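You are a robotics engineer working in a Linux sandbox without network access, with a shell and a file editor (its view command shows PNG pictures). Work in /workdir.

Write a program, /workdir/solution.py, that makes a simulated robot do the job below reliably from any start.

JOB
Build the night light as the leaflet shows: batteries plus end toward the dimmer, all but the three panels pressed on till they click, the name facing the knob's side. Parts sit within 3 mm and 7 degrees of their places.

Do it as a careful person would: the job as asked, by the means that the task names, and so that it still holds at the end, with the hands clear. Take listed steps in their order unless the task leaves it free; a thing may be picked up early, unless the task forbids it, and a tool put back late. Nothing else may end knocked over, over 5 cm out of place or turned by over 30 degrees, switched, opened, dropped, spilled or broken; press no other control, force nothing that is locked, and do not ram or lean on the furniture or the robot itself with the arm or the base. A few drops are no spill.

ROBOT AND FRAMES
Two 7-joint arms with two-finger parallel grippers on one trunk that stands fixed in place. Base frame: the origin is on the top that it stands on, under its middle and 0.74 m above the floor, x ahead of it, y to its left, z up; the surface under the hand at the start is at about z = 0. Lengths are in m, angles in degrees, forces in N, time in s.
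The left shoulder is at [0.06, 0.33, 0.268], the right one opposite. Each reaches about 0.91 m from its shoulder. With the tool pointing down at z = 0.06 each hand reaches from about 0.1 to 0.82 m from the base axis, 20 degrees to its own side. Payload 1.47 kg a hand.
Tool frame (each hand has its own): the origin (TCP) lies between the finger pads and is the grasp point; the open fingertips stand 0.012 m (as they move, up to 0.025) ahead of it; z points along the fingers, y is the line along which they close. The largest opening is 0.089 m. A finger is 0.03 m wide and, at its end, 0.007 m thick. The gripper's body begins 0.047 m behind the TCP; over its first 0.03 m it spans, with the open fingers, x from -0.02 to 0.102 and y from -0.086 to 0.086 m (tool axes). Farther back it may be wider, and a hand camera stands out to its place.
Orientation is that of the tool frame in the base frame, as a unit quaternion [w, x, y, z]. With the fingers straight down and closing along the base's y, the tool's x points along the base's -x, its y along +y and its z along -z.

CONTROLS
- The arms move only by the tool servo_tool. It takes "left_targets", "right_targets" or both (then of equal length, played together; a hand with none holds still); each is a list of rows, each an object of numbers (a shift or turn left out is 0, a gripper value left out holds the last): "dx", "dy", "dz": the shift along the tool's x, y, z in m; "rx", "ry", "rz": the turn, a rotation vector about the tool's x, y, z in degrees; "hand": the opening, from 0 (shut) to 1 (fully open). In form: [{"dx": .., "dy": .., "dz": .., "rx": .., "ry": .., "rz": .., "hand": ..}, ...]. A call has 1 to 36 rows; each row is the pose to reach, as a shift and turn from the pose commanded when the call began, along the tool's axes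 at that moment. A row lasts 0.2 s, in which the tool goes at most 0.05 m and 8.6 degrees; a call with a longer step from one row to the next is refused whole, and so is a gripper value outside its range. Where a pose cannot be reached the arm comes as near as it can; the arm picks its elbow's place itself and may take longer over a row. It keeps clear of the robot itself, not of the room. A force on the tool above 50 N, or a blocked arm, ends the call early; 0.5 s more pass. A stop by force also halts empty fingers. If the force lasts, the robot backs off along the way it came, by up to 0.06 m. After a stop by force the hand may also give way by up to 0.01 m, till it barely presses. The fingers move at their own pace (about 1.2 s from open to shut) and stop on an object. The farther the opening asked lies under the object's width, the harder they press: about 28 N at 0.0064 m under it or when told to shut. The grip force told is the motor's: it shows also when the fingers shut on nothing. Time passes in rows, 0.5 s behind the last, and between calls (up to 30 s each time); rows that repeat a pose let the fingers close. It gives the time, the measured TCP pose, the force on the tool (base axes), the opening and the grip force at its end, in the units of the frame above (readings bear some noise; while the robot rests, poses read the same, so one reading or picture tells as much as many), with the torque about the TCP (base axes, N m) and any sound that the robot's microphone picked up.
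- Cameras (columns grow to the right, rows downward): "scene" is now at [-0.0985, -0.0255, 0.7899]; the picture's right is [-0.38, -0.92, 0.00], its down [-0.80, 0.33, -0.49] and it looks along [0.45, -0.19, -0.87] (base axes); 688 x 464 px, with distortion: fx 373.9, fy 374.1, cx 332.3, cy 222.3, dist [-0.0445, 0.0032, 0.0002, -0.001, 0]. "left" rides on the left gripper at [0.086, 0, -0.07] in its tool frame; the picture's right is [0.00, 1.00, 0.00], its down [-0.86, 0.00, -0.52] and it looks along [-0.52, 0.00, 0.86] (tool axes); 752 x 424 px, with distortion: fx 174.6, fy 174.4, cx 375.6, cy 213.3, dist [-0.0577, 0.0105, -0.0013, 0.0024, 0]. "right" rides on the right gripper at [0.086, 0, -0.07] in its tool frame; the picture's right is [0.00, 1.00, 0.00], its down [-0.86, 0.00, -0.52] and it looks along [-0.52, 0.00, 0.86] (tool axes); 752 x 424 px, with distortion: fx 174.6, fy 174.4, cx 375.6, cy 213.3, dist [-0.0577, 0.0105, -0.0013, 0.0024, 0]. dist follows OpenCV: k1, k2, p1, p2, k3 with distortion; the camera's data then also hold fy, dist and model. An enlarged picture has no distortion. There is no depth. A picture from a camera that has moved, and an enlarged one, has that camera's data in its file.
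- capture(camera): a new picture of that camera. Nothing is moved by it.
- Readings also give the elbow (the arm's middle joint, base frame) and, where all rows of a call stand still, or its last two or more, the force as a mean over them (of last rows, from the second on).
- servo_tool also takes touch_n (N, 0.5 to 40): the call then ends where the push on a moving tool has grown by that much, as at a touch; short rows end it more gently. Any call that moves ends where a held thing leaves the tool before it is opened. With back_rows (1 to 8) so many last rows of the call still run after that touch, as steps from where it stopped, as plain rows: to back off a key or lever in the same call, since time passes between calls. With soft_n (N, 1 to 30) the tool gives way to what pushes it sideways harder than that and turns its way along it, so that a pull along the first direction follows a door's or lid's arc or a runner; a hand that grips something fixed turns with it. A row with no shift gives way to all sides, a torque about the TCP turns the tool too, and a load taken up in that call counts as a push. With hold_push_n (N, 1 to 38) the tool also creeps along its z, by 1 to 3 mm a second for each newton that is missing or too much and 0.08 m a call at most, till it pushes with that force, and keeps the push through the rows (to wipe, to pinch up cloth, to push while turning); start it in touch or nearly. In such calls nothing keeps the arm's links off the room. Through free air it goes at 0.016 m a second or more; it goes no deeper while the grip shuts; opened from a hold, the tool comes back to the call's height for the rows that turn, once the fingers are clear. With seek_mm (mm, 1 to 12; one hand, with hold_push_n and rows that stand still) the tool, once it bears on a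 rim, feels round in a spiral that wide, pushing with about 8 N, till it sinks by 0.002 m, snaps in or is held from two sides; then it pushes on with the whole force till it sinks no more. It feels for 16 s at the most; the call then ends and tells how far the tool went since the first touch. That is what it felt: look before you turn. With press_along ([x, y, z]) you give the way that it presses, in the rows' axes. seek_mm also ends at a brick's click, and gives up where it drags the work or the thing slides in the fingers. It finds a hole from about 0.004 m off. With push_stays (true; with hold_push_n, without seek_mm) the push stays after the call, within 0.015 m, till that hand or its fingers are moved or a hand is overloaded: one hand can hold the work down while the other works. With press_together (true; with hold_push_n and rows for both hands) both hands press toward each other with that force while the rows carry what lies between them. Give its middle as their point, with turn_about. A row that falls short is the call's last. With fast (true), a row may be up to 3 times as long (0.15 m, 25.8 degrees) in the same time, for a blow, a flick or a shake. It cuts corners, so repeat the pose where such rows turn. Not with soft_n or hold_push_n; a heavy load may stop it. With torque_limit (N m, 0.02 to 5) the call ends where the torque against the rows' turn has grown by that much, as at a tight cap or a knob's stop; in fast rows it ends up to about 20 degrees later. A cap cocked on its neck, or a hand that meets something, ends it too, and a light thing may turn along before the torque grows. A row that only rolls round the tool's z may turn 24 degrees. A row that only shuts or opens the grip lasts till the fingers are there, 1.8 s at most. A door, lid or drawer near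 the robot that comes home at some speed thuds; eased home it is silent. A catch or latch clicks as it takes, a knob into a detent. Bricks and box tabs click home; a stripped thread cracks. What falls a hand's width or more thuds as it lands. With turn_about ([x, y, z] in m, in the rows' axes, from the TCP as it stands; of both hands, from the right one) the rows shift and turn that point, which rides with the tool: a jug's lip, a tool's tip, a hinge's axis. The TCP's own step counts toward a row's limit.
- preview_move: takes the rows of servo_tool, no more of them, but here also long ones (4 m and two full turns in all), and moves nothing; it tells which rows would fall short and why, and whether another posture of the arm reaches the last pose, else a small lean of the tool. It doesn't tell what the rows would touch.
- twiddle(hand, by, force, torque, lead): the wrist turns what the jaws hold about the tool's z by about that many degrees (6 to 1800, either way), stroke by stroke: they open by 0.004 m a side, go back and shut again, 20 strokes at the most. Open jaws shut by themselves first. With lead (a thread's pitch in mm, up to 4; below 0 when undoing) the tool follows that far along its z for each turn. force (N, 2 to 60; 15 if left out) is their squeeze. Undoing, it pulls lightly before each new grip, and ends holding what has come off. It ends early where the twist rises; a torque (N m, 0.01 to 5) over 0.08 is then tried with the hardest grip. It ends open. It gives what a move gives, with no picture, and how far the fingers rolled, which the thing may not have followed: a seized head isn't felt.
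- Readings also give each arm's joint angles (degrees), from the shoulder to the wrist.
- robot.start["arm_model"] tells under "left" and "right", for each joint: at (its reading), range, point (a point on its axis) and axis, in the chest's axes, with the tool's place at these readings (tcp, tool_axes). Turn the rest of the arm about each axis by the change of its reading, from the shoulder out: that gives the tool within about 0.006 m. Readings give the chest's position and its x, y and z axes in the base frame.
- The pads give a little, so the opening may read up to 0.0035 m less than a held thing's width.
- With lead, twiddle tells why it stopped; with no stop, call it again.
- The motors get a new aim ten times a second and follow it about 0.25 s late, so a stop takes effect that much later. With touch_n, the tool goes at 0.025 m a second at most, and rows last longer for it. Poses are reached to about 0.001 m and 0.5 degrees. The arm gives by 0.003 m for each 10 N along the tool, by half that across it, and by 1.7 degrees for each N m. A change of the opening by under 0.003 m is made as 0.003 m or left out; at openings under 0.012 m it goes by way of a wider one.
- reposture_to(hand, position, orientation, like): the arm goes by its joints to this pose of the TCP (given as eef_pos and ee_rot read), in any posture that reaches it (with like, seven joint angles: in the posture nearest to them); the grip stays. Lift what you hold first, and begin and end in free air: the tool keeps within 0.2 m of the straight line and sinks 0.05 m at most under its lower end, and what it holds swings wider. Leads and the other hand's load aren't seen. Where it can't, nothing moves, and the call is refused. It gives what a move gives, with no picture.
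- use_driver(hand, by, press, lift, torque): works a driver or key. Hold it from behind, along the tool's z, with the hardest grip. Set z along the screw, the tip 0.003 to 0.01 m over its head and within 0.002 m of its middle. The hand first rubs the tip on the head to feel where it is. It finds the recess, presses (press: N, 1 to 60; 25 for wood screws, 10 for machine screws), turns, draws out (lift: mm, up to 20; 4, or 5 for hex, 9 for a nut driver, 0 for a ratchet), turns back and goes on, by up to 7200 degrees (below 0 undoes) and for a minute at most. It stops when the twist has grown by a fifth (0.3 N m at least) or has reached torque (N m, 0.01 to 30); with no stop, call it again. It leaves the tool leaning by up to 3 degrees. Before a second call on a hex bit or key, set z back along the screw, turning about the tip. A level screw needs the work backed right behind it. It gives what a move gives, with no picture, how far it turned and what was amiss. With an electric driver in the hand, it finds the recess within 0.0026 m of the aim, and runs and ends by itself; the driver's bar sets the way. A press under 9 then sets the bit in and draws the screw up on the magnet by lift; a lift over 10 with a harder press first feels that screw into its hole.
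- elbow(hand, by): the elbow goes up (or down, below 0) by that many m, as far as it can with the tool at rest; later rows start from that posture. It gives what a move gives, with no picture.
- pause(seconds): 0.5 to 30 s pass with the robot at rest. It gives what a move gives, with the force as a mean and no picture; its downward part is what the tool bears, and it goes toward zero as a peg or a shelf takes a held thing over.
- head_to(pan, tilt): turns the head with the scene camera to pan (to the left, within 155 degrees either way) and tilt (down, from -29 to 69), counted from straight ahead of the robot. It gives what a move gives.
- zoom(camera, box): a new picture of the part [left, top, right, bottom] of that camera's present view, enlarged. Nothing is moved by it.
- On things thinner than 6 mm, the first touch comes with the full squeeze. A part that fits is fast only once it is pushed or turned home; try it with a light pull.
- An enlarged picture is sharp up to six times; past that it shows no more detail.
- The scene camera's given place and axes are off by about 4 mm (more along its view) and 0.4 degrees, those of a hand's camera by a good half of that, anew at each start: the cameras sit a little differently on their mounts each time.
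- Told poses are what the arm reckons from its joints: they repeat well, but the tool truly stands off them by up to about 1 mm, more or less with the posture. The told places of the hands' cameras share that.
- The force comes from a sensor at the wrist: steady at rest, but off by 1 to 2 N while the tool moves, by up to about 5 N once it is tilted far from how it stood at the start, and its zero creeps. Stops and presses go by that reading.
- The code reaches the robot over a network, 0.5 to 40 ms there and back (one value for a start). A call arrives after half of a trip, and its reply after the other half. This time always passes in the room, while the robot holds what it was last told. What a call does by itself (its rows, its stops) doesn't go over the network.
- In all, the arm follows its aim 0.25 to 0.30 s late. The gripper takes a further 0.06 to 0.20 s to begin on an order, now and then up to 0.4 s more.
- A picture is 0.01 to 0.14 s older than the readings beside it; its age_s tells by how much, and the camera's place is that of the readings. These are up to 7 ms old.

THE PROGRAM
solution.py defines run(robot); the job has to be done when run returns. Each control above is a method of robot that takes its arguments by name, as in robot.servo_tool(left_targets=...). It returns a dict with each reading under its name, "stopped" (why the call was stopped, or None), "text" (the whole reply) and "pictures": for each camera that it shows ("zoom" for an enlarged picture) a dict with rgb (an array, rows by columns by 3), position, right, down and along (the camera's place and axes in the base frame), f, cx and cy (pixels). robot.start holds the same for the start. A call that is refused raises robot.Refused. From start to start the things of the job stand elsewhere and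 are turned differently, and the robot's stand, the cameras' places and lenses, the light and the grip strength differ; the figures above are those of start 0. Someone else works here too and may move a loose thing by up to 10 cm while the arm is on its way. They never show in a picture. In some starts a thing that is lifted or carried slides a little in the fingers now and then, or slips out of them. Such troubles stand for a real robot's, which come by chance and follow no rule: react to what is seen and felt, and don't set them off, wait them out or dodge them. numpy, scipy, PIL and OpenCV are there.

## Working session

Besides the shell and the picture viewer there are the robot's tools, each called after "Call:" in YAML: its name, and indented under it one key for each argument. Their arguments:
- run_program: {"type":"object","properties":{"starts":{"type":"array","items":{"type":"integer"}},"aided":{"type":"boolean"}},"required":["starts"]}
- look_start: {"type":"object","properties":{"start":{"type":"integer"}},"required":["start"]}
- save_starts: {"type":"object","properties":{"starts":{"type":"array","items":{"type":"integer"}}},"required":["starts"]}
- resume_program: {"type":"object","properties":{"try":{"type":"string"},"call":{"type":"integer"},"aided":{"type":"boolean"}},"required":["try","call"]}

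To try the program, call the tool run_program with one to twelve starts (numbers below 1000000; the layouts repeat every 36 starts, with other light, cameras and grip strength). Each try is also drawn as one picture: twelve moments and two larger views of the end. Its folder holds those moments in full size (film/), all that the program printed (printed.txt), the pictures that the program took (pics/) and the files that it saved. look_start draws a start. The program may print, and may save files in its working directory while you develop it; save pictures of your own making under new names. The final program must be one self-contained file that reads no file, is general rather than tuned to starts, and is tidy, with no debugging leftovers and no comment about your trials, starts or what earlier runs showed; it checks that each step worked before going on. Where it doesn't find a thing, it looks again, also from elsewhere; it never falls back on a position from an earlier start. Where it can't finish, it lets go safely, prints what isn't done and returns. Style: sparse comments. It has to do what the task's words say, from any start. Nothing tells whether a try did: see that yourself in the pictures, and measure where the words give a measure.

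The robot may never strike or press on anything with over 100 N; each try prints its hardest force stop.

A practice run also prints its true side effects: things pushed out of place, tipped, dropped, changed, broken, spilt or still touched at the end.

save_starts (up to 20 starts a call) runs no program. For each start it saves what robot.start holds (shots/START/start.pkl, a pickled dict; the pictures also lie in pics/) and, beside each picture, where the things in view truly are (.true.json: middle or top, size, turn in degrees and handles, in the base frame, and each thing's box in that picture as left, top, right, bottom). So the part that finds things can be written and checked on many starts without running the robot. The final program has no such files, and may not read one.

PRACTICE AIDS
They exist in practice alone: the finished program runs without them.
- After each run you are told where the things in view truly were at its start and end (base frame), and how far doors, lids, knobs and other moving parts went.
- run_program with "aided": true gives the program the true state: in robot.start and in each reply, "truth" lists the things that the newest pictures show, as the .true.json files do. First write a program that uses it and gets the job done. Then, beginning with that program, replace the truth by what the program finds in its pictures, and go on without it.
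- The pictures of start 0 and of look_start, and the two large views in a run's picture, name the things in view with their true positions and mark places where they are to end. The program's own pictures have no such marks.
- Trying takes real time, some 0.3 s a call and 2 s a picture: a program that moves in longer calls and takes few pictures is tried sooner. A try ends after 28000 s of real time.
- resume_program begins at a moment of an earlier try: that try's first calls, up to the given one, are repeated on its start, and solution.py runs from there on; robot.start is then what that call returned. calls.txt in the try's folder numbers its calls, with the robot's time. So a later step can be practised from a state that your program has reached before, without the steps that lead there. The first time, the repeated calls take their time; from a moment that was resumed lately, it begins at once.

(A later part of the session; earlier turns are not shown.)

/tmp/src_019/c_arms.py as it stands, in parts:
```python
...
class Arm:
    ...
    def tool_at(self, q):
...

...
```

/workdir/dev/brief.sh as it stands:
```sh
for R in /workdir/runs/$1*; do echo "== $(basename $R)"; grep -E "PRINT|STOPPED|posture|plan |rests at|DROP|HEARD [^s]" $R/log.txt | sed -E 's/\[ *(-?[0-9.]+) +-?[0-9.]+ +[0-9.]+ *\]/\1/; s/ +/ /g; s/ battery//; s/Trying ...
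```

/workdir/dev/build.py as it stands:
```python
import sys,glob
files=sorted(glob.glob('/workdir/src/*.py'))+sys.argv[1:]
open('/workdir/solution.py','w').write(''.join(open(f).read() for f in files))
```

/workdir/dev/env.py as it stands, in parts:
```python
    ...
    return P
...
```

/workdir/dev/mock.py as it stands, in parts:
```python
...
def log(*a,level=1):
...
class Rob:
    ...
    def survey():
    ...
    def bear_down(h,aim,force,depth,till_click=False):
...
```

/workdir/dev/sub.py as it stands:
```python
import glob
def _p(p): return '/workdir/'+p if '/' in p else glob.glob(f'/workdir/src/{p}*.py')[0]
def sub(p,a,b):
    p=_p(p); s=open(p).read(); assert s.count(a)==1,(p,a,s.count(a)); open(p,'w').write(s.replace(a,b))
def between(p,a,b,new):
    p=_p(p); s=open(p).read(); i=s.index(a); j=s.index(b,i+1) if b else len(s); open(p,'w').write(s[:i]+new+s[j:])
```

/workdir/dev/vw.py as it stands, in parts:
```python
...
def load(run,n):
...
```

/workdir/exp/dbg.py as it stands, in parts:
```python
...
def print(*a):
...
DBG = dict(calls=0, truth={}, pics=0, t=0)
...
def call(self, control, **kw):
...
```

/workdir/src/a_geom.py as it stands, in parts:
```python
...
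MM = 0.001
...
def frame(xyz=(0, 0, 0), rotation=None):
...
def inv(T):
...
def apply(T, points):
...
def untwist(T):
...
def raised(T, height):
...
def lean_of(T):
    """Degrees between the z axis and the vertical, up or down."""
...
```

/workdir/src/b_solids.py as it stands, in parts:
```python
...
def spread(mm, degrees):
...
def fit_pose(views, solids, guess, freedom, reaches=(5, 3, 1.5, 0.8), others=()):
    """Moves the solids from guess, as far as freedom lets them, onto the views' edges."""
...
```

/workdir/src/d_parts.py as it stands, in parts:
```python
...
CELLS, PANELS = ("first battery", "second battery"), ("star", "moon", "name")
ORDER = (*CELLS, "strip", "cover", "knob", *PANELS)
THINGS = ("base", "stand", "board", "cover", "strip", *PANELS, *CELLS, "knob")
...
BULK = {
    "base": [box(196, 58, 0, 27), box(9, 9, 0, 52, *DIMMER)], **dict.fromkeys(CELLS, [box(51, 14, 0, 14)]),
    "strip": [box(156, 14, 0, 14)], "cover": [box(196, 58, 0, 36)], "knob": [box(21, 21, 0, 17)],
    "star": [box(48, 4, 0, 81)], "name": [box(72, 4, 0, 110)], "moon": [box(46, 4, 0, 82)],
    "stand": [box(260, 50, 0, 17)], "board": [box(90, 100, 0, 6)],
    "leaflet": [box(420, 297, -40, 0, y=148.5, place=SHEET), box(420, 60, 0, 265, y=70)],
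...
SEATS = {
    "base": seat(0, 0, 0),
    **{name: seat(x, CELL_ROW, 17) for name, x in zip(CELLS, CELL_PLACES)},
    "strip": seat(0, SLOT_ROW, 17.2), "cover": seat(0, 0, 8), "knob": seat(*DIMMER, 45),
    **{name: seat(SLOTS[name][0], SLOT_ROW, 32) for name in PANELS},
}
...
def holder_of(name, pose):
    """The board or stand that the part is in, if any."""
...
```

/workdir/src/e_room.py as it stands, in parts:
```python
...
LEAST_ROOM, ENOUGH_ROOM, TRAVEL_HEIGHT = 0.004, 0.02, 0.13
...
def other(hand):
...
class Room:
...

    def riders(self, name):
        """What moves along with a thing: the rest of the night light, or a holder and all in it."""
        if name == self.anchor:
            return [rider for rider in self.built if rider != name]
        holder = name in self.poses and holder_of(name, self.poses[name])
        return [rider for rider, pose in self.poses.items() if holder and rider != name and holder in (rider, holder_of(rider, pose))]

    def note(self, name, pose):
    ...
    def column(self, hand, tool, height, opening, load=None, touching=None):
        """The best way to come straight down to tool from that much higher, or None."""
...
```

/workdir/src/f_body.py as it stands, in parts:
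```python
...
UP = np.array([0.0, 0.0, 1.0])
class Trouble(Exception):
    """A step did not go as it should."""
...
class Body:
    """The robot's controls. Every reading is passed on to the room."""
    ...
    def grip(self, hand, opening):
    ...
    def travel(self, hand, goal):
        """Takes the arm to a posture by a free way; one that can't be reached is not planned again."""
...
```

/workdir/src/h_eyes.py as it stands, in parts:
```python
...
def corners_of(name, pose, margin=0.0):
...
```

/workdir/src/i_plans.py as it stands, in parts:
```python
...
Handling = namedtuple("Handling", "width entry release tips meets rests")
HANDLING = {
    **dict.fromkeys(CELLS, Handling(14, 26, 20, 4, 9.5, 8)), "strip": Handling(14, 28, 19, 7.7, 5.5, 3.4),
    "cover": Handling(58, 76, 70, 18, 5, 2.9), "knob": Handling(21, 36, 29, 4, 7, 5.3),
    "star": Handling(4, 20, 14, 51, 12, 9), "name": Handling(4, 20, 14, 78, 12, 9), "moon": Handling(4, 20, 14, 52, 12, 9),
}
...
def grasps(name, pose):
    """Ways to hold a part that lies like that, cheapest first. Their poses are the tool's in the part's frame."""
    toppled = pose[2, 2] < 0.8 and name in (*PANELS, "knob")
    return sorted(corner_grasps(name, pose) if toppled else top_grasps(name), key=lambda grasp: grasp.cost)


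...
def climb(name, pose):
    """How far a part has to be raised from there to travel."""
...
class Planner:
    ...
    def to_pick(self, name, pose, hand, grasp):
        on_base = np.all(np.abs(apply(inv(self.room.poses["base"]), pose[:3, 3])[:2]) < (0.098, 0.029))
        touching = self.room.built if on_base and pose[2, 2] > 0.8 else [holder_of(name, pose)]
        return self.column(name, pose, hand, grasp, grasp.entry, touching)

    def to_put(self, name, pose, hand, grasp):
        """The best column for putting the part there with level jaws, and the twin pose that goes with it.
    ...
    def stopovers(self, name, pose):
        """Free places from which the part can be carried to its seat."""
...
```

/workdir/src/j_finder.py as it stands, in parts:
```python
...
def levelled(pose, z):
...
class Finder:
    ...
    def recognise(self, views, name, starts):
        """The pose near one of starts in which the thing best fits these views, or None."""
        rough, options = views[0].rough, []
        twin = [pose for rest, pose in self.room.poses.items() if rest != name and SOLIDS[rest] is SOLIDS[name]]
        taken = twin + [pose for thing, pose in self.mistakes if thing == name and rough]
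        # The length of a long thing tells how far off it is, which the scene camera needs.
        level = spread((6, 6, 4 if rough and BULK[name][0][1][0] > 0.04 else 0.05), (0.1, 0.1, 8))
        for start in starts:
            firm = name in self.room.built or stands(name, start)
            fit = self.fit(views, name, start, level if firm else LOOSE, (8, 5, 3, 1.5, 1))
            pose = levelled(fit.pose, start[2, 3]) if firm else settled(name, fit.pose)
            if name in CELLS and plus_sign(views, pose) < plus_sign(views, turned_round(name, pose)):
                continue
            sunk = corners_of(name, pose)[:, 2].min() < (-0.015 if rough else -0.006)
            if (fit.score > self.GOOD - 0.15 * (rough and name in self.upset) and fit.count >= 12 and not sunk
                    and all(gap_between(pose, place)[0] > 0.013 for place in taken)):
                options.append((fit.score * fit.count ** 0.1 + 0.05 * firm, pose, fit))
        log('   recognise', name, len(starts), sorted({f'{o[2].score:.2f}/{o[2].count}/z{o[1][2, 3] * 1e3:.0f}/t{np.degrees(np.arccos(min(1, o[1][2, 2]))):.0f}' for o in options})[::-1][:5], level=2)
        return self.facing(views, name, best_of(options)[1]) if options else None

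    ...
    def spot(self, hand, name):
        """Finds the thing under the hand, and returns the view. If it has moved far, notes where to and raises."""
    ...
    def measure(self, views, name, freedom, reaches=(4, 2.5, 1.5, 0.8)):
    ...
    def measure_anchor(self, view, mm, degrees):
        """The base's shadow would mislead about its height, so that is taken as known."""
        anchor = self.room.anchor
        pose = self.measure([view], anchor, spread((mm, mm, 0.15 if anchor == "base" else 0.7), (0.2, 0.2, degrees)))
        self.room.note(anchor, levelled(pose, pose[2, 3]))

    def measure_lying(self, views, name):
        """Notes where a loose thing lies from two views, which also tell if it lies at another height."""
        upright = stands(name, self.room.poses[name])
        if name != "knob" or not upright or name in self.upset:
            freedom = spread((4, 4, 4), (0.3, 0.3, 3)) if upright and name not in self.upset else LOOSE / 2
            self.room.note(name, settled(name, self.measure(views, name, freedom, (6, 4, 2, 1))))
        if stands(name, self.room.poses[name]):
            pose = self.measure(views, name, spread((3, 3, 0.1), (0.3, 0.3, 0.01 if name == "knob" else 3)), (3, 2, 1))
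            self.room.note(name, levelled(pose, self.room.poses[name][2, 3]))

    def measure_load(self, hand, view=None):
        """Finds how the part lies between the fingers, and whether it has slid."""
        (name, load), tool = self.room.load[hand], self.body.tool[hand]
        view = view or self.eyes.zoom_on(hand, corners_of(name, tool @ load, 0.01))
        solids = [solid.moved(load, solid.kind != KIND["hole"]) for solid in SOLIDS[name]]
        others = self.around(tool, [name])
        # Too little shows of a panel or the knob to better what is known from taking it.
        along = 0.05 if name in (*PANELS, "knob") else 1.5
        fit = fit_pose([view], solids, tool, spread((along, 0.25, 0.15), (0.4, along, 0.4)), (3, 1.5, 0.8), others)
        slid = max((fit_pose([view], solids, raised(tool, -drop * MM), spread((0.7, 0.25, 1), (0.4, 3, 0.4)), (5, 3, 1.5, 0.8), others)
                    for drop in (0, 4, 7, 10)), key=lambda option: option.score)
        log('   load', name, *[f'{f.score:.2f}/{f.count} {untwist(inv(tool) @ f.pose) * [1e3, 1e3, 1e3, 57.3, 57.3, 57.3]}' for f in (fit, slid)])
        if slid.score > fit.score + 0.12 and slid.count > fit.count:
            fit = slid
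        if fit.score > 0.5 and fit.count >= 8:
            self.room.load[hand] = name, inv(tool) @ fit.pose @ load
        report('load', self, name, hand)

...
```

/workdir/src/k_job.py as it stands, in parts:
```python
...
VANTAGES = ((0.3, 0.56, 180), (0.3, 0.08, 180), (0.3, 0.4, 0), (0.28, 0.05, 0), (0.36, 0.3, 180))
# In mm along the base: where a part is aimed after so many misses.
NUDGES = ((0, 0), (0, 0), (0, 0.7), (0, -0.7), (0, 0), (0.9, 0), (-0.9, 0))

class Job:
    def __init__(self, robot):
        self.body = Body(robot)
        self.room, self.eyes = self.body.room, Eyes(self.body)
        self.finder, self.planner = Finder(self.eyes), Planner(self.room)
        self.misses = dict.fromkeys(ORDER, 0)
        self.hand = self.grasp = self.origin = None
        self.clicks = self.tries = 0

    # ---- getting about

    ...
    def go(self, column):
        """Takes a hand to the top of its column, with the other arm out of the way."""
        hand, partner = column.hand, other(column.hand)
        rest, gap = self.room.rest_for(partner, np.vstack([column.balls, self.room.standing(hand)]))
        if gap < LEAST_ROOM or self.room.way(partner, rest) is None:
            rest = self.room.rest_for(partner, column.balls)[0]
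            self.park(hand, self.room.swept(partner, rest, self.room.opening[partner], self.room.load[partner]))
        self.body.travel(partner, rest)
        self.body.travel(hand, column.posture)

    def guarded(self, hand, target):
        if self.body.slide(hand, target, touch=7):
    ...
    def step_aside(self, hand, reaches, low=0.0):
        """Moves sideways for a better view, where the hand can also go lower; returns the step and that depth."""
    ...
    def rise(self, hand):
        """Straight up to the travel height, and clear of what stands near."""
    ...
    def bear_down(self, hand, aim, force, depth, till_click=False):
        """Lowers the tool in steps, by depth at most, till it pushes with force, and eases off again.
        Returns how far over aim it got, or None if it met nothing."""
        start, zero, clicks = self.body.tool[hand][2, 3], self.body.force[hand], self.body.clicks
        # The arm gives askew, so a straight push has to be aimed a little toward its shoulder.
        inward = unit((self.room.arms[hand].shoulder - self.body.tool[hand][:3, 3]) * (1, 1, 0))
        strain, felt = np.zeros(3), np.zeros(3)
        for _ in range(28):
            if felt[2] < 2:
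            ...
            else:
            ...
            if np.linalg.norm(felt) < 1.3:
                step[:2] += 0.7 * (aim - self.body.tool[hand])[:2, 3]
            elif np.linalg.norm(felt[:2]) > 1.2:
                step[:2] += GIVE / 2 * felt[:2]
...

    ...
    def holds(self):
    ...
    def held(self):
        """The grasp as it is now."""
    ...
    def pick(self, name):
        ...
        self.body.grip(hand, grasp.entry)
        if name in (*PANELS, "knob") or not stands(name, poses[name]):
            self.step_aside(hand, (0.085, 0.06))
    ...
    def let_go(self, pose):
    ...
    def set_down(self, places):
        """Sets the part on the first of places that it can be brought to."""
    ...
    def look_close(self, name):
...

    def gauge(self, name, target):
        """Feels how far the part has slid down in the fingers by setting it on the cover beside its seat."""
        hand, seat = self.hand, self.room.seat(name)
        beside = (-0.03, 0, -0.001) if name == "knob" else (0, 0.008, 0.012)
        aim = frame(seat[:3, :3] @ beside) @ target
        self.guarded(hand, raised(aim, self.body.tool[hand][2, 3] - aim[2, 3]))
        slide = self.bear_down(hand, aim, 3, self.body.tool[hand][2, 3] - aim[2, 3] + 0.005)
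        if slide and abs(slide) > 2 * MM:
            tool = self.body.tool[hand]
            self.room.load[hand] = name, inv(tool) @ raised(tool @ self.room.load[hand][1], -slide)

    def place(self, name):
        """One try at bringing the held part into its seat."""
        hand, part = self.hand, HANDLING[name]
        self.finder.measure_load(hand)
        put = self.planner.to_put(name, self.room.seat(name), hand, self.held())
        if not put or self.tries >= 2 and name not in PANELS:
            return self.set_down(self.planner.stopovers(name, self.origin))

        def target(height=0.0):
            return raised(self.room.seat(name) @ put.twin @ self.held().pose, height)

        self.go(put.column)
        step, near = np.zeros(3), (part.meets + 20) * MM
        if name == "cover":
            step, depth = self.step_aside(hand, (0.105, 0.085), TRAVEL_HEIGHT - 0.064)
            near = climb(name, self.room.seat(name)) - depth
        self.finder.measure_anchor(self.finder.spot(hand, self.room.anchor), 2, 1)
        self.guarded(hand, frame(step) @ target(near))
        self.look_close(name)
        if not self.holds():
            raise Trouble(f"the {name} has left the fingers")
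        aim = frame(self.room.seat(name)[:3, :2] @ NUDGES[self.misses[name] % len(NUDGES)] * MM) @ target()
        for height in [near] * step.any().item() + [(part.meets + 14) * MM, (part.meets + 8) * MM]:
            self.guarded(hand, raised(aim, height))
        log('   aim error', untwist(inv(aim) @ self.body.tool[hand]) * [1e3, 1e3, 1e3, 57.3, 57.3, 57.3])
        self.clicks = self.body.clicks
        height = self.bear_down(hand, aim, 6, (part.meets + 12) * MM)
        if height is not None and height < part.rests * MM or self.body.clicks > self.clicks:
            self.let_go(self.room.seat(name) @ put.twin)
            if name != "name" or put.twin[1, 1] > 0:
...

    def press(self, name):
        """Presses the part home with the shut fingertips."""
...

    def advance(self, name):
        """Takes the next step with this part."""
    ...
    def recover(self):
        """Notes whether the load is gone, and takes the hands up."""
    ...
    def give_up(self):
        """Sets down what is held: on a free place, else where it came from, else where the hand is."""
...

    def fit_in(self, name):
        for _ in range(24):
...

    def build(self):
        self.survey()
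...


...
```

```bash
cd /workdir && for s in 13 27 3 4 7; do bash dev/brief.sh 021_start$s | grep -v -E "PRINT|STOPPED" | tr '\n' ' ' | cut -c1-620; echo; done; grep -hE "^\[[0-9/]+\]   load .* err" runs/021_start{3,10}/log.txt runs/019_start3/log.txt | sed -E 's/ +/ /g; s/\[ *-?[0-9.]+ +-?[0-9.]+ +(-?[0-9.]+) *\]/z\1/' | cut -c1-110 | head -50
```

```text
== 021_start13 | first:l4t0 r5.5(6.0) r0.3(5.6) | second:l4t0 r5.7(6.2) r0.1(11.2) | strip:l16t0 r0.8(7.1) r-0.7(23.0) | cover:r15t0 r1.2(7.7) r0.4(21.7) | knob:r-7t30 r0.3(9.6) r0.6(18.1) | star:r16t0  | star:r16t0  | star:r16t0  | star:r16t0  | star:r16t0  | star:r16t0  | star:r16t0 r2.5(8.8) | moon:r19t0 r-0.6(8.7) | name:r17t0  | name:r17t0 r2.5(8.1)  

== 021_start27 | first:r18t0 r5.7(6.8) r0.0(8.2) | second:r19t0 r5.1(6.9) r0.1(8.0) | strip:l17t0 r1.1(7.3) r-0.1(21.1) | cover:l14t0 r0.7(7.0) r0.6(21.9) | knob:r13t15 r2.0(9.3) r0.0(20.2) | star:l19t0 r-0.1(6.0) | moon:l19t0 r10.7(7.1) r-0.2(6.0)  r0.1(6.7) | name:r16t0 r1.3(6.7)  

== 021_start3 | first:r19t0 r11.1(8.4)  r11.2(6.3)  r3.8(5.2) | first:r19t0 r5.3(8.3) r0.0(7.2)  

== 021_start4 | first:l19t0 r5.4(6.2) r0.6(7.5) | second:l19t0 r4.8(7.1) r0.3(8.8) | strip:l19t0 r1.2(7.2) r-0.5(25.9) | cover:r13t15 r0.3(7.2) r0.3(23.1) | knob:l16t0 r2.1(6.6) r1.0(22.7) | star:r18t0  | star:r15t70  | star:r18t0  | star:r15t70  | star:r18t0 r1.0(7.2) | moon:r18t0 r7.3(8.6) | name:r17t0 r0.7(8.9)  

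== 021_start7 | first:l15t0 r4.8(7.2) r0.5(8.3) | second:l9t24 r4.8(6.0) r0.3(6.1) | strip:l19t0 r1.0(6.3) r-0.6(25.0) | cover:r6t15 r0.1(6.7) r0.4(20.4) | knob:l16t0 r4.4(6.1) r0.2(20.8) | star:r16t0 r11.1(8.6) r0.4(7.2)  r1.5(6.5) | moon:r18t0 r10.7(8.4) r-0.4(4.5)  r10.6(8.7)  r10.9(8.5)  r-0.0(6.4) | name:r15t0 r0.1(6.5)  

[38/12] load first battery z133. -53.3 err [-2.5 0.6 2. ] -0.3 tilt 9
[45/14] load first battery z46.2 166.0 err [-2.3 0.3 2.2] -0.0 tilt 4
[58/15] load first battery z132.5 166.1 err [-2.9 -0.1 1.5] 0.1 tilt 4
[64/17] load first battery z46.4 166.0 err [-2.8 0.1 2.4] 0.0 tilt 4
[77/18] load first battery z133. 166.2 err [-2.9 -0.5 2. ] 0.2 tilt 4
[107/21] load first battery z132.7 120.1 err [-0.5 0.5 -0.3] 0.1 tilt 20
[114/23] load first battery z45.5 166.0 err [-0.7 0.2 -0.5] -0.0 tilt 20
[44/13] load first battery z132.6 -72.0 err [ 0.8 -0.7 -0.4] 0.0 tilt 9
[50/15] load first battery z46.3 -101.9 err [ 1. -0.8 -0.7] 0.1 tilt 9
[95/20] load second battery z133.2 -72.1 err [ 0.2 -0.3 0.2] -0.1 tilt 9
[101/22] load second battery z47. -101.8 err [-0.4 -0.1 -1. ] 0.2 tilt 10
[196/40] load strip z133. 101.7 err [-0.4 0.3 -0.2] -0.3 tilt 0
[202/42] load strip z42.1 77.9 err [-0.8 0.1 0.9] -0.1 tilt 1
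[254/47] load cover z135.6 -40.8 err [0.2 0. 0.6] 0.2 tilt 0
[291/57] load cover z134.6 -61.0 err [ 0.4 -0.5 -0.4] -0.0 tilt 0
[300/59] load cover z59.1 -101.8 err [ 1. -0.2 -1. ] 0.2 tilt 7
[353/63] load knob z130.6 -4.3 err [-0.5 -0.2 0.1] -61.3 tilt 0
[363/65] load knob z71. -161.9 err [ 1.1 -0.5 0.5] -61.9 tilt 1
[414/70] load star z131.5 -95.6 err [ 0.1 -0.4 0.5] -0.6 tilt 0
[420/72] load star z63.8 -102.2 err [ 0.1 -1.2 0.8] -0.2 tilt 0
[461/77] load moon z126.5 -95.5 err [ 1.3 -0.4 -4.5] -0.5 tilt 0
[469/79] load moon z63.6 -102.1 err [ 0.9 -0.3 -4.4] -0.1 tilt 2
[612/122] load name z131.5 -95.0 err [-0.4 0.4 -0.5] 0.0 tilt 0
[622/124] load name z133.9 -102.2 err [-0.5 0.2 -0.1] -0.2 tilt 0
[630/126] load name z134.3 -102.3 err [-0.6 -0.1 -0.7] -0.3 tilt 0
[638/128] load name z134. -102.3 err [-0.4 -0.2 -0. ] -0.3 tilt 0
[646/130] load name z134.2 -101.7 err [-0.4 0.1 0.2] -0.7 tilt 0
[654/132] load name z134.3 -102.1 err [ 0.3 -0.5 -0.7] -0.1 tilt 0
[662/134] load name z134.2 -102.3 err [ 0.2 -0.4 0.2] -0.3 tilt 0
[671/137] load name z134.1 -101.8 err [-0.7 0. 0.1] 0.2 tilt 0
[679/139] load name z134. -101.9 err [-0.9 0.1 -0. ] 0.1 tilt 0
[687/141] load name z133.5 -102.3 err [ 0. -0.2 -0.5] -0.3 tilt 0
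[695/143] load name z134. -101.9 err [-0.8 -0.3 -0. ] 0.1 tilt 0
[703/145] load name z134.7 -101.9 err [-0.5 -0.4 -0.3] 0.1 tilt 0
[711/147] load name z134.5 -102.3 err [ 0.2 0.3 -0.5] -0.3 tilt 0
[719/149] load name z134.4 -101.8 err [ 0. -0.1 -0.6] 0.2 tilt 0
[727/151] load name z134.6 -102.5 err [-0.8 0.4 -0.4] -0.5 tilt 0
[732/153] load name z130.3 -101.7 err [-0.9 -0.8 -0.7] 0.3 tilt 0
[738/155] load name z133.6 -102.1 err [-0.2 -0.3 -0.4] -0.1 tilt 0
[744/157] load name z134.5 -101.9 err [-0.1 -0.3 -0.5] 0.1 tilt 0
[752/159] load name z133.9 -102.5 err [-0.3 0.4 -0.1] 0.5 tilt 0
[760/161] load name z133.8 -102.0 err [-0.8 -0.1 -0.2] -0.0 tilt 0
[768/163] load name z133.9 -102.0 err [-0. -0.2 -0.1] 0.0 tilt 0
[40/12] load first battery z132.6 -53.7 err [-0.8 -0.5 0.6] 0.3 tilt 9
[47/14] load first battery z45.6 165.9 err [-1.2 0.7 0.6] -0.1 tilt 9
[93/19] load second battery z133.3 -54.2 err [-1.1 -0. -0.7] -0.2 tilt 16
[100/21] load second battery z46.8 166.0 err [-1.2 0.7 0.2] -0.0 tilt 7
[148/26] load strip z132.1 93.9 err [ 0.3 -0.2 -0.1] 179.9 tilt 0
[155/28] load strip z43.5 -14.0 err [0.3 0.4 0.3] 180.0 tilt 0
[203/33] load cover z135. 28.4 err [-0.1 -0.5 -1. ] 0.4 tilt 0
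```

```bash
cd /workdir && cp -r src /tmp/src_021 && cd dev && cat > /tmp/e1.py <<'EOF'
from sub import *
# finder
between('j', '''        # The length of a long thing tells how far off it is, which the scene camera needs.''', '''        for start in starts:''',
'''        # A thing's size tells how far off it is, which makes up for a camera that sits too high or too low.
        height = 4 * (BULK[name][0][1][0] > 0.04) if rough else 1.2 * (name != "knob")
        level = spread((6, 6, height + 0.05), (0.1, 0.1, 8))
''')
sub('j', '''            sunk = corners_of(name, pose)[:, 2].min() < (-0.015 if rough else -0.006)
''', '''            sunk = corners_of(name, pose)[:, 2].min() < (-0.015 if rough else -0.006)
            sunk |= name in CELLS and pose[2, 3] < MM and self.room.lies_over(pose, "board")
''')
sub('e', '''    def riders(self, name):''', '''    def lies_over(self, pose, name):
        return name in self.poses and np.all(np.abs(apply(inv(self.poses[name]), pose[:3, 3])[:2]) < BULK[name][0][1][:2])

    def riders(self, name):''')
sub('i', '''        on_base = np.all(np.abs(apply(inv(self.room.poses["base"]), pose[:3, 3])[:2]) < (0.098, 0.029))
        touching = self.room.built if on_base and pose[2, 2] > 0.8 else [holder_of(name, pose)]
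''', '''        touching = self.room.built if self.room.lies_over(pose, "base") and pose[2, 2] > 0.8 else [holder_of(name, pose)]
''')
sub('j', '''        self.room.note(anchor, levelled(pose, pose[2, 3]))''', '''        self.room.note(anchor, levelled(pose, SEATS[anchor][2, 3]))''')
sub('j', '''            pose = self.measure(views, name, spread((3, 3, 0.1), (0.3, 0.3, 0.01 if name == "knob" else 3)), (3, 2, 1))
''', '''            height, spin = (0.1, 0.01) if name == "knob" else (1.5, 3)
            pose = self.measure(views, name, spread((3, 3, height), (0.3, 0.3, spin)), (4, 2, 1))
''')
between('j', '''        # Too little shows of a panel''', '''        if fit.score > 0.5 and fit.count >= 8:''', '''        # Too little shows of a panel or the knob to tell how they have slid; that is felt instead.
        along = 0.05 if name in GAUGED else 1.5
        fit = fit_pose([view], solids, tool, spread((along, 0.25, 0.15), (0.4, along, 0.4)), (3, 1.5, 0.8), others)
        for drop in () if name in GAUGED else (0, 4, 7, 10):
            slid = fit_pose([view], solids, raised(tool, -drop * MM), spread((0.7, 0.25, 1), (0.4, 3, 0.4)), (5, 3, 1.5, 0.8), others)
            if slid.score > fit.score + 0.12 and slid.count > fit.count:
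                fit = slid
        log('   load', name, f'{fit.score:.2f}/{fit.count} {untwist(inv(tool) @ fit.pose) * [1e3, 1e3, 1e3, 57.3, 57.3, 57.3]}')
''')
sub('d', '''ORDER = (*CELLS,''', '''GAUGED = ("knob", *PANELS)
ORDER = (*CELLS,''')
sub('i', '"star": Handling(4, 20, 14, 51, 12, 9), "name": Handling(4, 20, 14, 78, 12, 9), "moon": Handling(4, 20, 14, 52, 12, 9),',
 '"star": Handling(4, 20, 14, 51, 12, 7), "name": Handling(4, 20, 14, 78, 12, 7), "moon": Handling(4, 20, 14, 52, 12, 7),')
sub('i', 'name in (*PANELS, "knob")', 'name in GAUGED')
# job
between('k', '# In mm along the base', '\n\nclass Job', '''# In mm along and across the base: where a part is tried, one after the other.
NUDGES = sorted(itertools.product(1.2 * np.arange(-4, 5), (0, -0.8, 0.8, -1.6, 1.6)), key=lambda xy: abs(xy[0]) + 1.2 * abs(xy[1]) ** 2)
''')
sub('k', '''        self.misses = dict.fromkeys(ORDER, 0)
''', '')
sub('k', '''        strain, felt = np.zeros(3), np.zeros(3)
''', '''        foot = self.room.load[hand][1][:, 3] if self.room.load[hand] else (0, 0, 0, 1)
        strain, felt = np.zeros(3), np.zeros(3)
''')
sub('k', '''(aim - self.body.tool[hand])[:2, 3]
''', '''(aim - self.body.tool[hand])[:2] @ foot
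''')
sub('k', 'if name in (*PANELS, "knob") or not stands', 'if name in GAUGED or not stands')
between('k', '    def gauge(', '    def press(', '''    def gauge(self, name, target):
        """Feels how low the part hangs in the fingers by setting it on the cover beside its seat."""
        hand, seat = self.hand, self.room.seat(name)
        beside = (-0.03, 0, -0.001) if name == "knob" else (0, 0.008, 0.012)
        aim = frame(seat[:3, :3] @ beside) @ target
        self.guarded(hand, raised(aim, 0.018))
        lower = self.bear_down(hand, aim, 2.5, 0.024)
        if lower is None:
            raise Trouble(f"the {name} has not met the cover")
        tool = self.body.tool[hand]
        self.room.load[hand] = name, inv(tool) @ raised(tool @ self.room.load[hand][1], -lower)
        self.body.nudge(hand, 0.014 * UP)

    def insert(self, name, target, nudges):
        """Lowers the part into its seat, trying round about where it meets the rim. True if it went in."""
        hand, part = self.hand, HANDLING[name]
        over, self.clicks = (part.meets + 8) * MM, self.body.clicks
        for nudge in nudges:
            aim = frame(self.room.seat(name)[:3, :2] @ nudge * MM) @ target
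            self.guarded(hand, raised(aim, over))
            height = self.bear_down(hand, aim, 6, over + 0.004)
            if height is None:
                break
            if height < part.rests * MM or self.body.clicks > self.clicks:
                return True
            over = max(height, part.meets * MM) + 0.005
            self.body.nudge(hand, (over + 0.003 - height) * UP)
        return False

    def place(self, name):
        """One try at bringing the held part into its seat."""
        hand, part = self.hand, HANDLING[name]
        self.finder.measure_load(hand)
        put = self.planner.to_put(name, self.room.seat(name), hand, self.held())
        if not put or self.tries >= 2 and name not in PANELS:
            return self.set_down(self.planner.stopovers(name, self.origin))

        def target(height=0.0):
            return raised(self.room.seat(name) @ put.twin @ self.held().pose, height)

        self.go(put.column)
        step, near = np.zeros(3), (part.meets + 24) * MM
        if name == "cover":
            step, depth = self.step_aside(hand, (0.105, 0.085), TRAVEL_HEIGHT - 0.064)
            near = climb(name, self.room.seat(name)) - depth
        self.finder.measure_anchor(self.finder.spot(hand, self.room.anchor), 2, 1)
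        self.tries += 1
        self.guarded(hand, frame(step) @ target(near))
        self.look_close(name)
        if not self.holds():
            raise Trouble(f"the {name} has left the fingers")
        if name in GAUGED:
            self.gauge(name, target())
        for height in [near] * step.any().item() + [(part.meets + 13) * MM]:
            self.guarded(hand, target(height))
        if not self.insert(name, target(), NUDGES[:33 if name in PANELS and self.tries > 1 else 11]):
            raise Trouble(f"the {name} has not gone in")
        self.let_go(self.room.seat(name) @ put.twin)
        if name != "name" or put.twin[1, 1] > 0:
            self.room.built.append(name)
        self.tries = 0
        self.rise(hand)

''')
EOF
python3 /tmp/e1.py && python3 -c "
import itertools, numpy as np
N=sorted(itertools.product(1.2 * np.arange(-4, 5), (0, -0.8, 0.8, -1.6, 1.6)), key=lambda xy: abs(xy[0]) + 1.2 * abs(xy[1]) ** 2); print(np.round(N[:33],1).tolist())"; sed -n 1,200p mock.py | head -80
```

```text
from env import *
import env, traceback
from multiprocessing import Pool
OUT=[]
def log(*a,level=1):
    if a[0]=='plan': OUT.append(f'{a[1][:2]}:{a[2][0]}{a[3]:.0f}'+(f'/t{a[5]}' if a[5] else ''))
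env.log=log; env.report=lambda *a:None; env.print=lambda s:OUT.append('<'+s.replace('Trying again: ','')+'>')
class Rob:
    class Refused(Exception): pass
    def __init__(s,n): s.start=start_of(n)
def mock(s,fall=None):
    job=Job(Rob(s)); B,R,F=job.body,job.room,job.finder; T=true_poses(truth(s)); T['table']=pickle.load(open('/workdir/dev/tables.pkl','rb'))[s]
    st=dict(calls=0,gap=1,fall=fall)
    def setq(h,q): R.posture[h]=q; B.tool[h]=R.arms[h].tool_at(q)[0]
    for h in HANDS: setq(h,R.posture[h])
    def call(control,**k):
        st['calls']+=1; rep=dict(text='',stopped=None)
        if control=='reposture_to':
            h=k['hand']; q=np.radians(k['like']); g=R.clearance(h,np.linspace(R.posture[h],q,8),R.opening[h],R.load[h]).min(); st['gap']=min(st['gap'],g); setq(h,q)
            if R.load[h] and st['fall'] and R.load[h][0]==st['fall'][0]:
                T[st['fall'][0]]=st['fall'][1]; st['fall']=None; R.opening[h]=0; rep['stopped']='left the tool'
        if control=='servo_tool':
            h='left' if 'left_targets' in k else 'right'; T0=B.tool[h]
            for r in k[h+'_targets']:
                if 'hand' in r:
                    R.opening[h]=r['hand']*.089 if r['hand'] or not st.get('pick') else job.grasp.width; continue
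                v=np.array([r[x] for x in ROW_KEYS]); v[3:]=np.radians(v[3:]); q=R.posture_near(h,T0@twist(v),R.posture[h])
                if q is None: rep['text']='out of reach'; break
                setq(h,q); g=R.clearance(h,q[None],R.opening[h],None,touching=list(R.poses))[0]; st['gap']=min(st['gap'],g)
        return rep
    B.call=call
    def survey():
        R.poses.update({n:T[n] for n in ('table','leaflet')}); F.missing.update(THINGS)
    def take_stock(v):
        for n in F.missing&set(T): R.poses[n]=T[n]; F.missing.remove(n)
    def bear_down(h,aim,force,depth,till_click=False):
        B.slide(h,aim); B.clicks+=till_click; return 0.0
    job.survey=survey; F.take_stock=take_stock; job.bear_down=bear_down
    for m in ('spot','measure_lying','measure_load','measure_anchor','confirm'): setattr(F,m,lambda *a:None)
    job.eyes.zoom_on=job.eyes.overview=lambda *a:None; job.eyes.calibrate=lambda h:job.eyes.calibrated.add(h)
    pick=job.pick
    def pick2(n):
        st['pick']=True
        try: pick(n)
        finally: st['pick']=False
    job.pick=pick2
    sa=job.step_aside
    def sa2(h,reaches,low=0.):
        r=sa(h,reaches,low)
        if abs(np.linalg.norm(r[0])-reaches[0])>1e-4 or r[1]!=low: OUT.append(f'aside{np.linalg.norm(r[0])*1e3:.0f},{r[1]*1e3:.0f}')
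        return r
    job.step_aside=sa2
    return job,st,T
def one(s):
    OUT.clear(); t0=time.time(); job,st,T=mock(s)
    try:
        job.build()
        for h in HANDS: job.park(h)
    except Exception: OUT.append(traceback.format_exc()[-400:])
    return f'{s:2d} '+' '.join(OUT)[:700]+f" | {len(job.room.done)} gap {st['gap']*1e3:.0f} calls {st['calls']} {time.time()-t0:.0f}s"
if __name__=='__main__':
    for l in Pool(2).imap(one,list(map(int,sys.argv[1:])) or range(36)): print(l,flush=True)Traceback (most recent call last):
  File "/tmp/e1.py", line 1, in <module>
    from sub import *
ModuleNotFoundError: No module named 'sub'
```

```bash
cd /workdir/dev && PYTHONPATH=. python3 /tmp/e1.py && python3 -c "
import itertools, numpy as np
N=sorted(itertools.product(1.2 * np.arange(-4, 5), (0, -0.8, 0.8, -1.6, 1.6)), key=lambda xy: abs(xy[0]) + 1.2 * abs(xy[1]) ** 2); print(np.round(N[:33],1).tolist())"; cat env.py mock2.py
```

```text
[[0.0, 0.0], [0.0, -0.8], [0.0, 0.8], [-1.2, 0.0], [1.2, 0.0], [-1.2, -0.8], [-1.2, 0.8], [1.2, -0.8], [1.2, 0.8], [-2.4, 0.0], [2.4, 0.0], [0.0, -1.6], [0.0, 1.6], [-2.4, -0.8], [-2.4, 0.8], [2.4, -0.8], [2.4, 0.8], [-3.6, 0.0], [3.6, 0.0], [-1.2, -1.6], [-1.2, 1.6], [1.2, -1.6], [1.2, 1.6], [-3.6, -0.8], [-3.6, 0.8], [3.6, -0.8], [3.6, 0.8], [-4.8, 0.0], [4.8, 0.0], [-2.4, -1.6], [-2.4, 1.6], [2.4, -1.6], [2.4, 1.6]]
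import sys,glob,pickle,time,json; sys.path.insert(0,'/workdir/dev')
for _f in sorted(glob.glob('/workdir/src/*.py')): exec(compile(open(_f).read(),_f,'exec'))
from lay import truth
from mont import mont
np.set_printoptions(precision=2,suppress=True,linewidth=170)
NAMES={'night light base':'base','wooden cover':'cover','white light strip':'strip','dimmer knob':'knob','pink star panel':'star','yellow moon panel':'moon','blue name panel':'name','panel stand':'stand','battery board':'board','leaflet':'leaflet'}
def true_poses(T):
    P={}; cells=list(CELLS)
    for t in T:
        n=cells.pop(0) if t['name']=='battery' else NAMES.get(t['name'])
        if n: P[n]=flat(*t['centre'][:2],0.006 if n in CELLS else 0.005 if n in PANELS else 0,t['yaw'])
    return P
def start_of(s): return pickle.load(open(f'/workdir/shots/{s}/start.pkl','rb'))
def room_of(s):
    st=start_of(s); R=Room({h:Arm(st['arm_model'][h],np.array(st['chest position'])) for h in HANDS}); R.poses=true_poses(truth(s)); R.poses['table']=pickle.load(open('/workdir/dev/tables.pkl','rb'))[s]
    for h in HANDS: R.posture[h]=np.radians(st[h+'_joint angles']); R.opening[h]=.089
    return R
from mock import *
def setup(a):
    s,name,kind=a; rng=np.random.default_rng(s*7+len(name)+kind)
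    OUT.clear(); t0=time.time(); job,st,T=mock(s); R=job.room
    job.survey(); job.search(set())
    for n in ORDER[:ORDER.index(name)]: R.poses[n]=R.seat(n); R.built.append(n); R.done.append(n)
    rest={0:tipped(-90,2),1:tipped(90,2)}[kind] if name in PANELS else [tipped(90,10.7),tipped(180,17)][kind] if name=='knob' else np.eye(4)
    a0=R.poses.pop(name)[:2,3]; b0=R.seat(name)[:2,3]
    for k in range(300):
        p=a0+(b0-a0)*rng.uniform()**2+rng.normal(size=2)*.04; P=flat(*p,0,rng.uniform(0,360))@rest
        b=balls_round(name)
        if box_gaps(apply(P,b[:,:3])[None],b[:,3],R.boxes())[0]>0: break
    gap=box_gaps(apply(P,b[:,:3])[None],b[:,3],R.boxes())[0]; R.poses[name]=P
    return job,st,p,gap
def two(a):
    s,name,kind=a; t0=time.time(); job,st,p,gap=setup(a)
    n0=[0]; rec=job.recover
    def recover():
        n0[0]+=1
        if n0[0]>2: raise StopIteration
        rec()
    job.recover=recover
    try: ok=job.fit_in(name)
    except StopIteration: ok=False
    except Exception: ok=None; OUT.append(traceback.format_exc()[-400:])
    return f'{s:2d} {name} {kind} {ok} at {p.round(2)} free {gap*1e3:.0f} '+' '.join(dict.fromkeys(OUT))[:150]+f" gap {st['gap']*1e3:.0f} {time.time()-t0:.0f}s"
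if __name__=='__main__':
    names=sys.argv[1].split(','); S=range(int(sys.argv[2]),int(sys.argv[3]))
    for l in Pool(2).imap(two,[(s,names[s%len(names)].replace('cell',CELLS[0]),(s//len(names))%2) for s in S]): print(l,flush=True)
```

```bash
cd /workdir/dev && cat > /tmp/e2.py <<'EOF'
from sub import *
between('k', '    def fit_in(', '    def build(', '''    def rethink(self, name):
        """Has the work looked for afresh, and the last posture avoided."""
        self.finder.missing.update({name} & set(self.room.poses) - set(self.room.built), [self.room.anchor])
        if self.column:
            self.room.barred[self.column.hand].append(self.column.posture)

    def fit_in(self, name):
        troubles = []
        while name not in self.room.done and len(troubles) < 14:
            try:
                self.advance(name)
            except Trouble as trouble:
                troubles.append(str(trouble))
                print(f"Trouble: {trouble}.")
                self.recover()
                if troubles.count(str(trouble)) >= 5:
                    break
                if troubles.count(str(trouble)) >= 2:
                    self.rethink(name)
        self.give_up()
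        return name in self.room.done

''')
sub('k', 'self.hand = self.grasp = self.origin = None', 'self.hand = self.column = self.grasp = self.origin = None')
sub('k', '''        self.body.travel(hand, column.posture)
''', '''        self.body.travel(hand, column.posture)
        self.column = column
''')
EOF
PYTHONPATH=. python3 /tmp/e2.py; grep -n -B3 -A3 "left the tool" /workdir/runs/019_start3/log.txt | cut -c1-200 | head -12; grep -n "left the tool" -B6 /workdir/runs/019_start3/calls.txt /workdir/runs/021_start10/calls.txt | cut -c1-170 | head -30; head -5 /workdir/runs/021_start10/calls.txt | cut -c1-200
```

```text
257-[363/56]    measure moon 0.9 168 [-0.26 -0.04 -0.09 -0.04  0.1   0.06]
258-[363/56]   near moon [ 490.  -199.4    4.9] -42.8 err [-0.5 -1.  -0.1] 0.2 tilt 0
259-[367/56]    grip 0.0038
260:[369/56] STOPPED stopped in row 4 (right hand): the held thing left the tool; the commanded pose is now the measured one
261:[369/56] PRINT moon: stopped in row 4 (right hand): the held thing left the tool; the commanded pose is now the measured one
262-[380/63]    recognise moon 4 [] 
263-[380/63]    recognise moon 4 [] 
264-[385/64]    recognise moon 0 [] 
1 5.8 s reposture_to
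2 7.8 s reposture_to
3 9.9 s reposture_to
4 12.1 s reposture_to
5 12.8 s servo_tool
```

```bash
cd /workdir/dev && PYTHONPATH=. python3 - <<'EOF'
from sub import *
sub('k','''        while name not in self.room.done and len(troubles) < 14:
            try:
                self.advance(name)
''','''        for _ in range(36):
            try:
                self.advance(name)
                if name in self.room.done:
                    return True
''')
sub('k','''        self.give_up()
        return name in self.room.done
''','''        self.give_up()
        return False
''')
EOF
cat > ../exp/drop.py <<'EOF'


# debug: lets parts fall once
RNG = np.random.default_rng()
def arm_drops(names, lift=0.55):
    DBG['drops'] = {n: 'lift' if RNG.random() < lift else 'travel' for n in names}
def _drop(body, hand):
    name = body.room.load[hand][0]; DBG['drops'].pop(name)
    log('DROP', name, body.tool[hand][:3, 3].round(3), round(lean_of(body.tool[hand])))
    body.grip(hand, body.room.opening[hand] + 0.005); body.call('pause', seconds=0.5); body.grip(hand, 0)
    raise Trouble('left the tool')
_rise = Job.rise
def rise(self, hand):
    load = self.room.load[hand]
    if load and DBG.get('drops', {}).get(load[0]) == 'lift':
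        self.body.nudge(hand, RNG.uniform(0.01, 0.11) * UP); _drop(self.body, hand)
    _rise(self, hand)
Job.rise = rise
_travel = Body.travel
def travel(self, hand, goal):
    load = self.room.load[hand]
    if load and DBG.get('drops', {}).get(load[0]) == 'travel':
        way = self.room.way(hand, goal)
        if way:
            nodes = [self.room.posture[hand], *way]; u = RNG.uniform(0.1, len(way)); i = int(u)
            for q in [*nodes[1:i + 1], nodes[i] + (u - i) * (nodes[i + 1] - nodes[i])]:
                for p in np.linspace(self.room.posture[hand], q, int(np.abs(q - self.room.posture[hand])[:6].max()) + 2)[1:]:
                    tool = self.room.arms[hand].tool_at(p)[0]; x, y, z, w = Rotation.from_matrix(tool[:3, :3]).as_quat().tolist()
                    self.call("reposture_to", hand=hand, position=tool[:3, 3].tolist(), orientation=[w, x, y, z], like=np.degrees(p).tolist())
            _drop(self, hand)
    _travel(self, hand, goal)
Body.travel = travel
_print = lambda *a, _p=_print, **k: _p(*a, **k) if k or not str(a[0]).startswith('Trouble') else None
EOF
cat > ../exp/mode_panels.py <<'EOF'
ORDER = ("cover", "knob", *PANELS)
arm_drops(["knob", *PANELS])
def build(self):
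    self.survey()
    for name in ORDER:
        if not self.fit_in(name) and name == 'cover': return
Job.build = build
EOF
cd /workdir; python3 dev/build.py exp/dbg.py exp/drop.py exp/mode_panels.py; cd dev; OMP_NUM_THREADS=1 python3 mock.py 0 1 27
```

```text
 0 fi:l18 se:l18 st:l20 co:r12 kn:l17 st:r16 mo:r19 na:r16 | 8 gap 10 calls 235 4s
 1 fi:l19 se:l19 st:l19 co:r2/t30 kn:l14/t15 st:r15 mo:r19 na:r17 | 8 gap 10 calls 224 5s
27 fi:r19 se:r19 st:r18 co:r14 kn:r14/t15 aside0,0 st:l19 mo:l19 na:r15 | 8 gap 10 calls 231 7s
```

Call:
run_program:
  starts: [12,15,16,17]
  aided: true

```text
start 12: the program ran to its end; ended at 1404 s after 940 calls; force stops 0; side effects: none; picture: runs/022_start12/film.png
truly, at the start (base frame, m): night light base middle [0.124, -0.172, 0.026], turned -88.0 degrees; yellow moon panel middle [0.311, -0.351, 0.046], turned -109.0 degrees; blue name panel middle [0.28, -0.441, 0.06], turned -109.0 degrees; pink star panel middle [0.336, -0.281, 0.046], turned -109.0 degrees; battery middle [0.226, 0.019, 0.013], turned -91.0 degrees; battery middle [0.276, 0.018, 0.013], turned -91.0 degrees; white light strip middle [0.431, 0.153, 0.007], turned 72.0 degrees; wooden cover middle [0.303, -0.143, 0.018], turned -169.0 degrees; dimmer knob middle [0.148, 0.145, 0.009], turned 163.0 degrees; leaflet middle [0.591, -0.218, 0.133], turned -90.0 degrees; panel stand middle [0.305, -0.37, 0.009], turned -109.0 degrees; battery board middle [0.25, 0.018, 0.005], turned -91.0 degrees
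truly, at the end (base frame, m): night light base middle [0.124, -0.171, 0.026], turned -88.0 degrees; yellow moon panel middle [0.135, -0.106, 0.073], turned 93.0 degrees; blue name panel middle [0.137, -0.17, 0.087], turned -89.0 degrees; pink star panel middle [0.337, -0.281, 0.046], turned -110.0 degrees; battery middle [0.226, 0.019, 0.013], turned -91.0 degrees; battery middle [0.276, 0.018, 0.013], turned -91.0 degrees; white light strip middle [0.431, 0.153, 0.007], turned 72.0 degrees; wooden cover middle [0.124, -0.171, 0.026], turned -88.0 degrees; dimmer knob middle [0.208, 0.322, 0.009], turned 91.0 degrees
Not done: knob, star.

start 15: the program ran to its end; ended at 1335 s after 937 calls; force stops 0; side effects: none; picture: runs/022_start15/film.png
truly, at the start (base frame, m): night light base middle [0.329, -0.105, 0.026], turned 179.0 degrees; yellow moon panel middle [0.421, -0.421, 0.046], turned -93.0 degrees; blue name panel middle [0.417, -0.515, 0.06], turned -93.0 degrees; pink star panel middle [0.425, -0.346, 0.046], turned -93.0 degrees; battery middle [0.209, 0.031, 0.013], turned -108.0 degrees; battery middle [0.257, 0.015, 0.013], turned -108.0 degrees; white light strip middle [0.214, 0.197, 0.007], turned -74.0 degrees; wooden cover middle [0.206, -0.266, 0.018], turned -49.0 degrees; dimmer knob middle [0.344, 0.143, 0.009], turned 1.0 degrees; leaflet middle [0.6, -0.113, 0.133], turned -96.0 degrees; battery board middle [0.232, 0.023, 0.005], turned -108.0 degrees; panel stand middle [0.42, -0.441, 0.009], turned -93.0 degrees; stock carton middle [0.65, 0.39, 0.04], turned -97.0 degrees
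truly, at the end (base frame, m): night light base middle [0.327, -0.105, 0.026], turned 179.0 degrees; yellow moon panel middle [0.418, -0.444, 0.034], turned -92.0 degrees; blue name panel middle [0.345, -0.117, 0.081], turned 176.0 degrees; pink star panel middle [0.421, -0.373, 0.034], turned -92.0 degrees; battery middle [0.209, 0.031, 0.013], turned -108.0 degrees; battery middle [0.257, 0.015, 0.013], turned -108.0 degrees; white light strip middle [0.214, 0.197, 0.007], turned -74.0 degrees; wooden cover middle [0.327, -0.105, 0.026], turned 179.0 degrees; dimmer knob middle [0.504, -0.011, 0.011], turned -8.0 degrees
Not done: knob, star, moon.

start 16: the program ran to its end; ended at 668 s after 524 calls; force stops 0; side effects: none; picture: runs/022_start16/film.png
truly, at the start (base frame, m): night light base middle [0.201, -0.081, 0.026], turned 20.0 degrees; yellow moon panel middle [0.368, -0.271, 0.046], turned -91.0 degrees; blue name panel middle [0.366, -0.366, 0.06], turned -91.0 degrees; pink star panel middle [0.37, -0.196, 0.046], turned -91.0 degrees; battery middle [0.143, 0.08, 0.013], turned -58.0 degrees; battery middle [0.186, 0.107, 0.013], turned -58.0 degrees; white light strip middle [0.348, 0.104, 0.007], turned 124.0 degrees; wooden cover middle [0.195, -0.268, 0.018], turned 117.0 degrees; dimmer knob middle [0.201, 0.226, 0.009], turned -139.0 degrees; leaflet middle [0.546, -0.162, 0.133], turned -80.0 degrees; panel stand middle [0.367, -0.291, 0.009], turned -91.0 degrees; battery board middle [0.164, 0.093, 0.005], turned -58.0 degrees
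truly, at the end (base frame, m): night light base middle [0.201, -0.082, 0.026], turned 20.0 degrees; yellow moon panel middle [0.384, -0.273, 0.019], turned -146.0 degrees; blue name panel middle [0.196, -0.07, 0.087], turned 21.0 degrees; pink star panel middle [0.256, -0.047, 0.073], turned 20.0 degrees; battery middle [0.143, 0.08, 0.013], turned -58.0 degrees; battery middle [0.186, 0.107, 0.013], turned -58.0 degrees; white light strip middle [0.348, 0.104, 0.007], turned 124.0 degrees; wooden cover middle [0.201, -0.082, 0.026], turned 20.0 degrees; dimmer knob middle [0.269, -0.069, 0.053], turned -109.0 degrees
Not done: moon.

start 17: the program ran to its end; ended at 1210 s after 867 calls; force stops 0; side effects: none; picture: runs/022_start17/film.png
truly, at the start (base frame, m): night light base middle [0.241, -0.162, 0.026], turned 139.0 degrees; yellow moon panel middle [0.485, -0.298, 0.046], turned -33.0 degrees; blue name panel middle [0.565, -0.349, 0.06], turned -33.0 degrees; pink star panel middle [0.422, -0.257, 0.046], turned -33.0 degrees; battery middle [0.173, 0.024, 0.013], turned -59.0 degrees; battery middle [0.216, 0.05, 0.013], turned -59.0 degrees; white light strip middle [0.342, -0.094, 0.007], turned -40.0 degrees; wooden cover middle [0.208, -0.395, 0.018], turned 23.0 degrees; dimmer knob middle [0.111, 0.103, 0.009], turned 178.0 degrees; panel stand middle [0.502, -0.309, 0.009], turned -33.0 degrees; leaflet middle [0.425, 0.099, 0.133], turned -53.0 degrees; pillar candle middle [0.919, -0.283, 0.055], turned -38.0 degrees; battery board middle [0.193, 0.036, 0.005], turned -59.0 degrees
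truly, at the end (base frame, m): night light base middle [0.241, -0.162, 0.026], turned 139.0 degrees; yellow moon panel middle [0.28, -0.213, 0.073], turned 139.0 degrees; blue name panel middle [0.2, -0.139, 0.08], turned -78.0 degrees; pink star panel middle [0.182, -0.132, 0.073], turned 139.0 degrees; battery middle [0.173, 0.024, 0.013], turned -59.0 degrees; battery middle [0.216, 0.05, 0.013], turned -59.0 degrees; white light strip middle [0.342, -0.094, 0.007], turned -40.0 degrees; wooden cover middle [0.241, -0.162, 0.026], turned 139.0 degrees; dimmer knob middle [0.196, -0.109, 0.053], turned 131.0 degrees
Not done: name.
```

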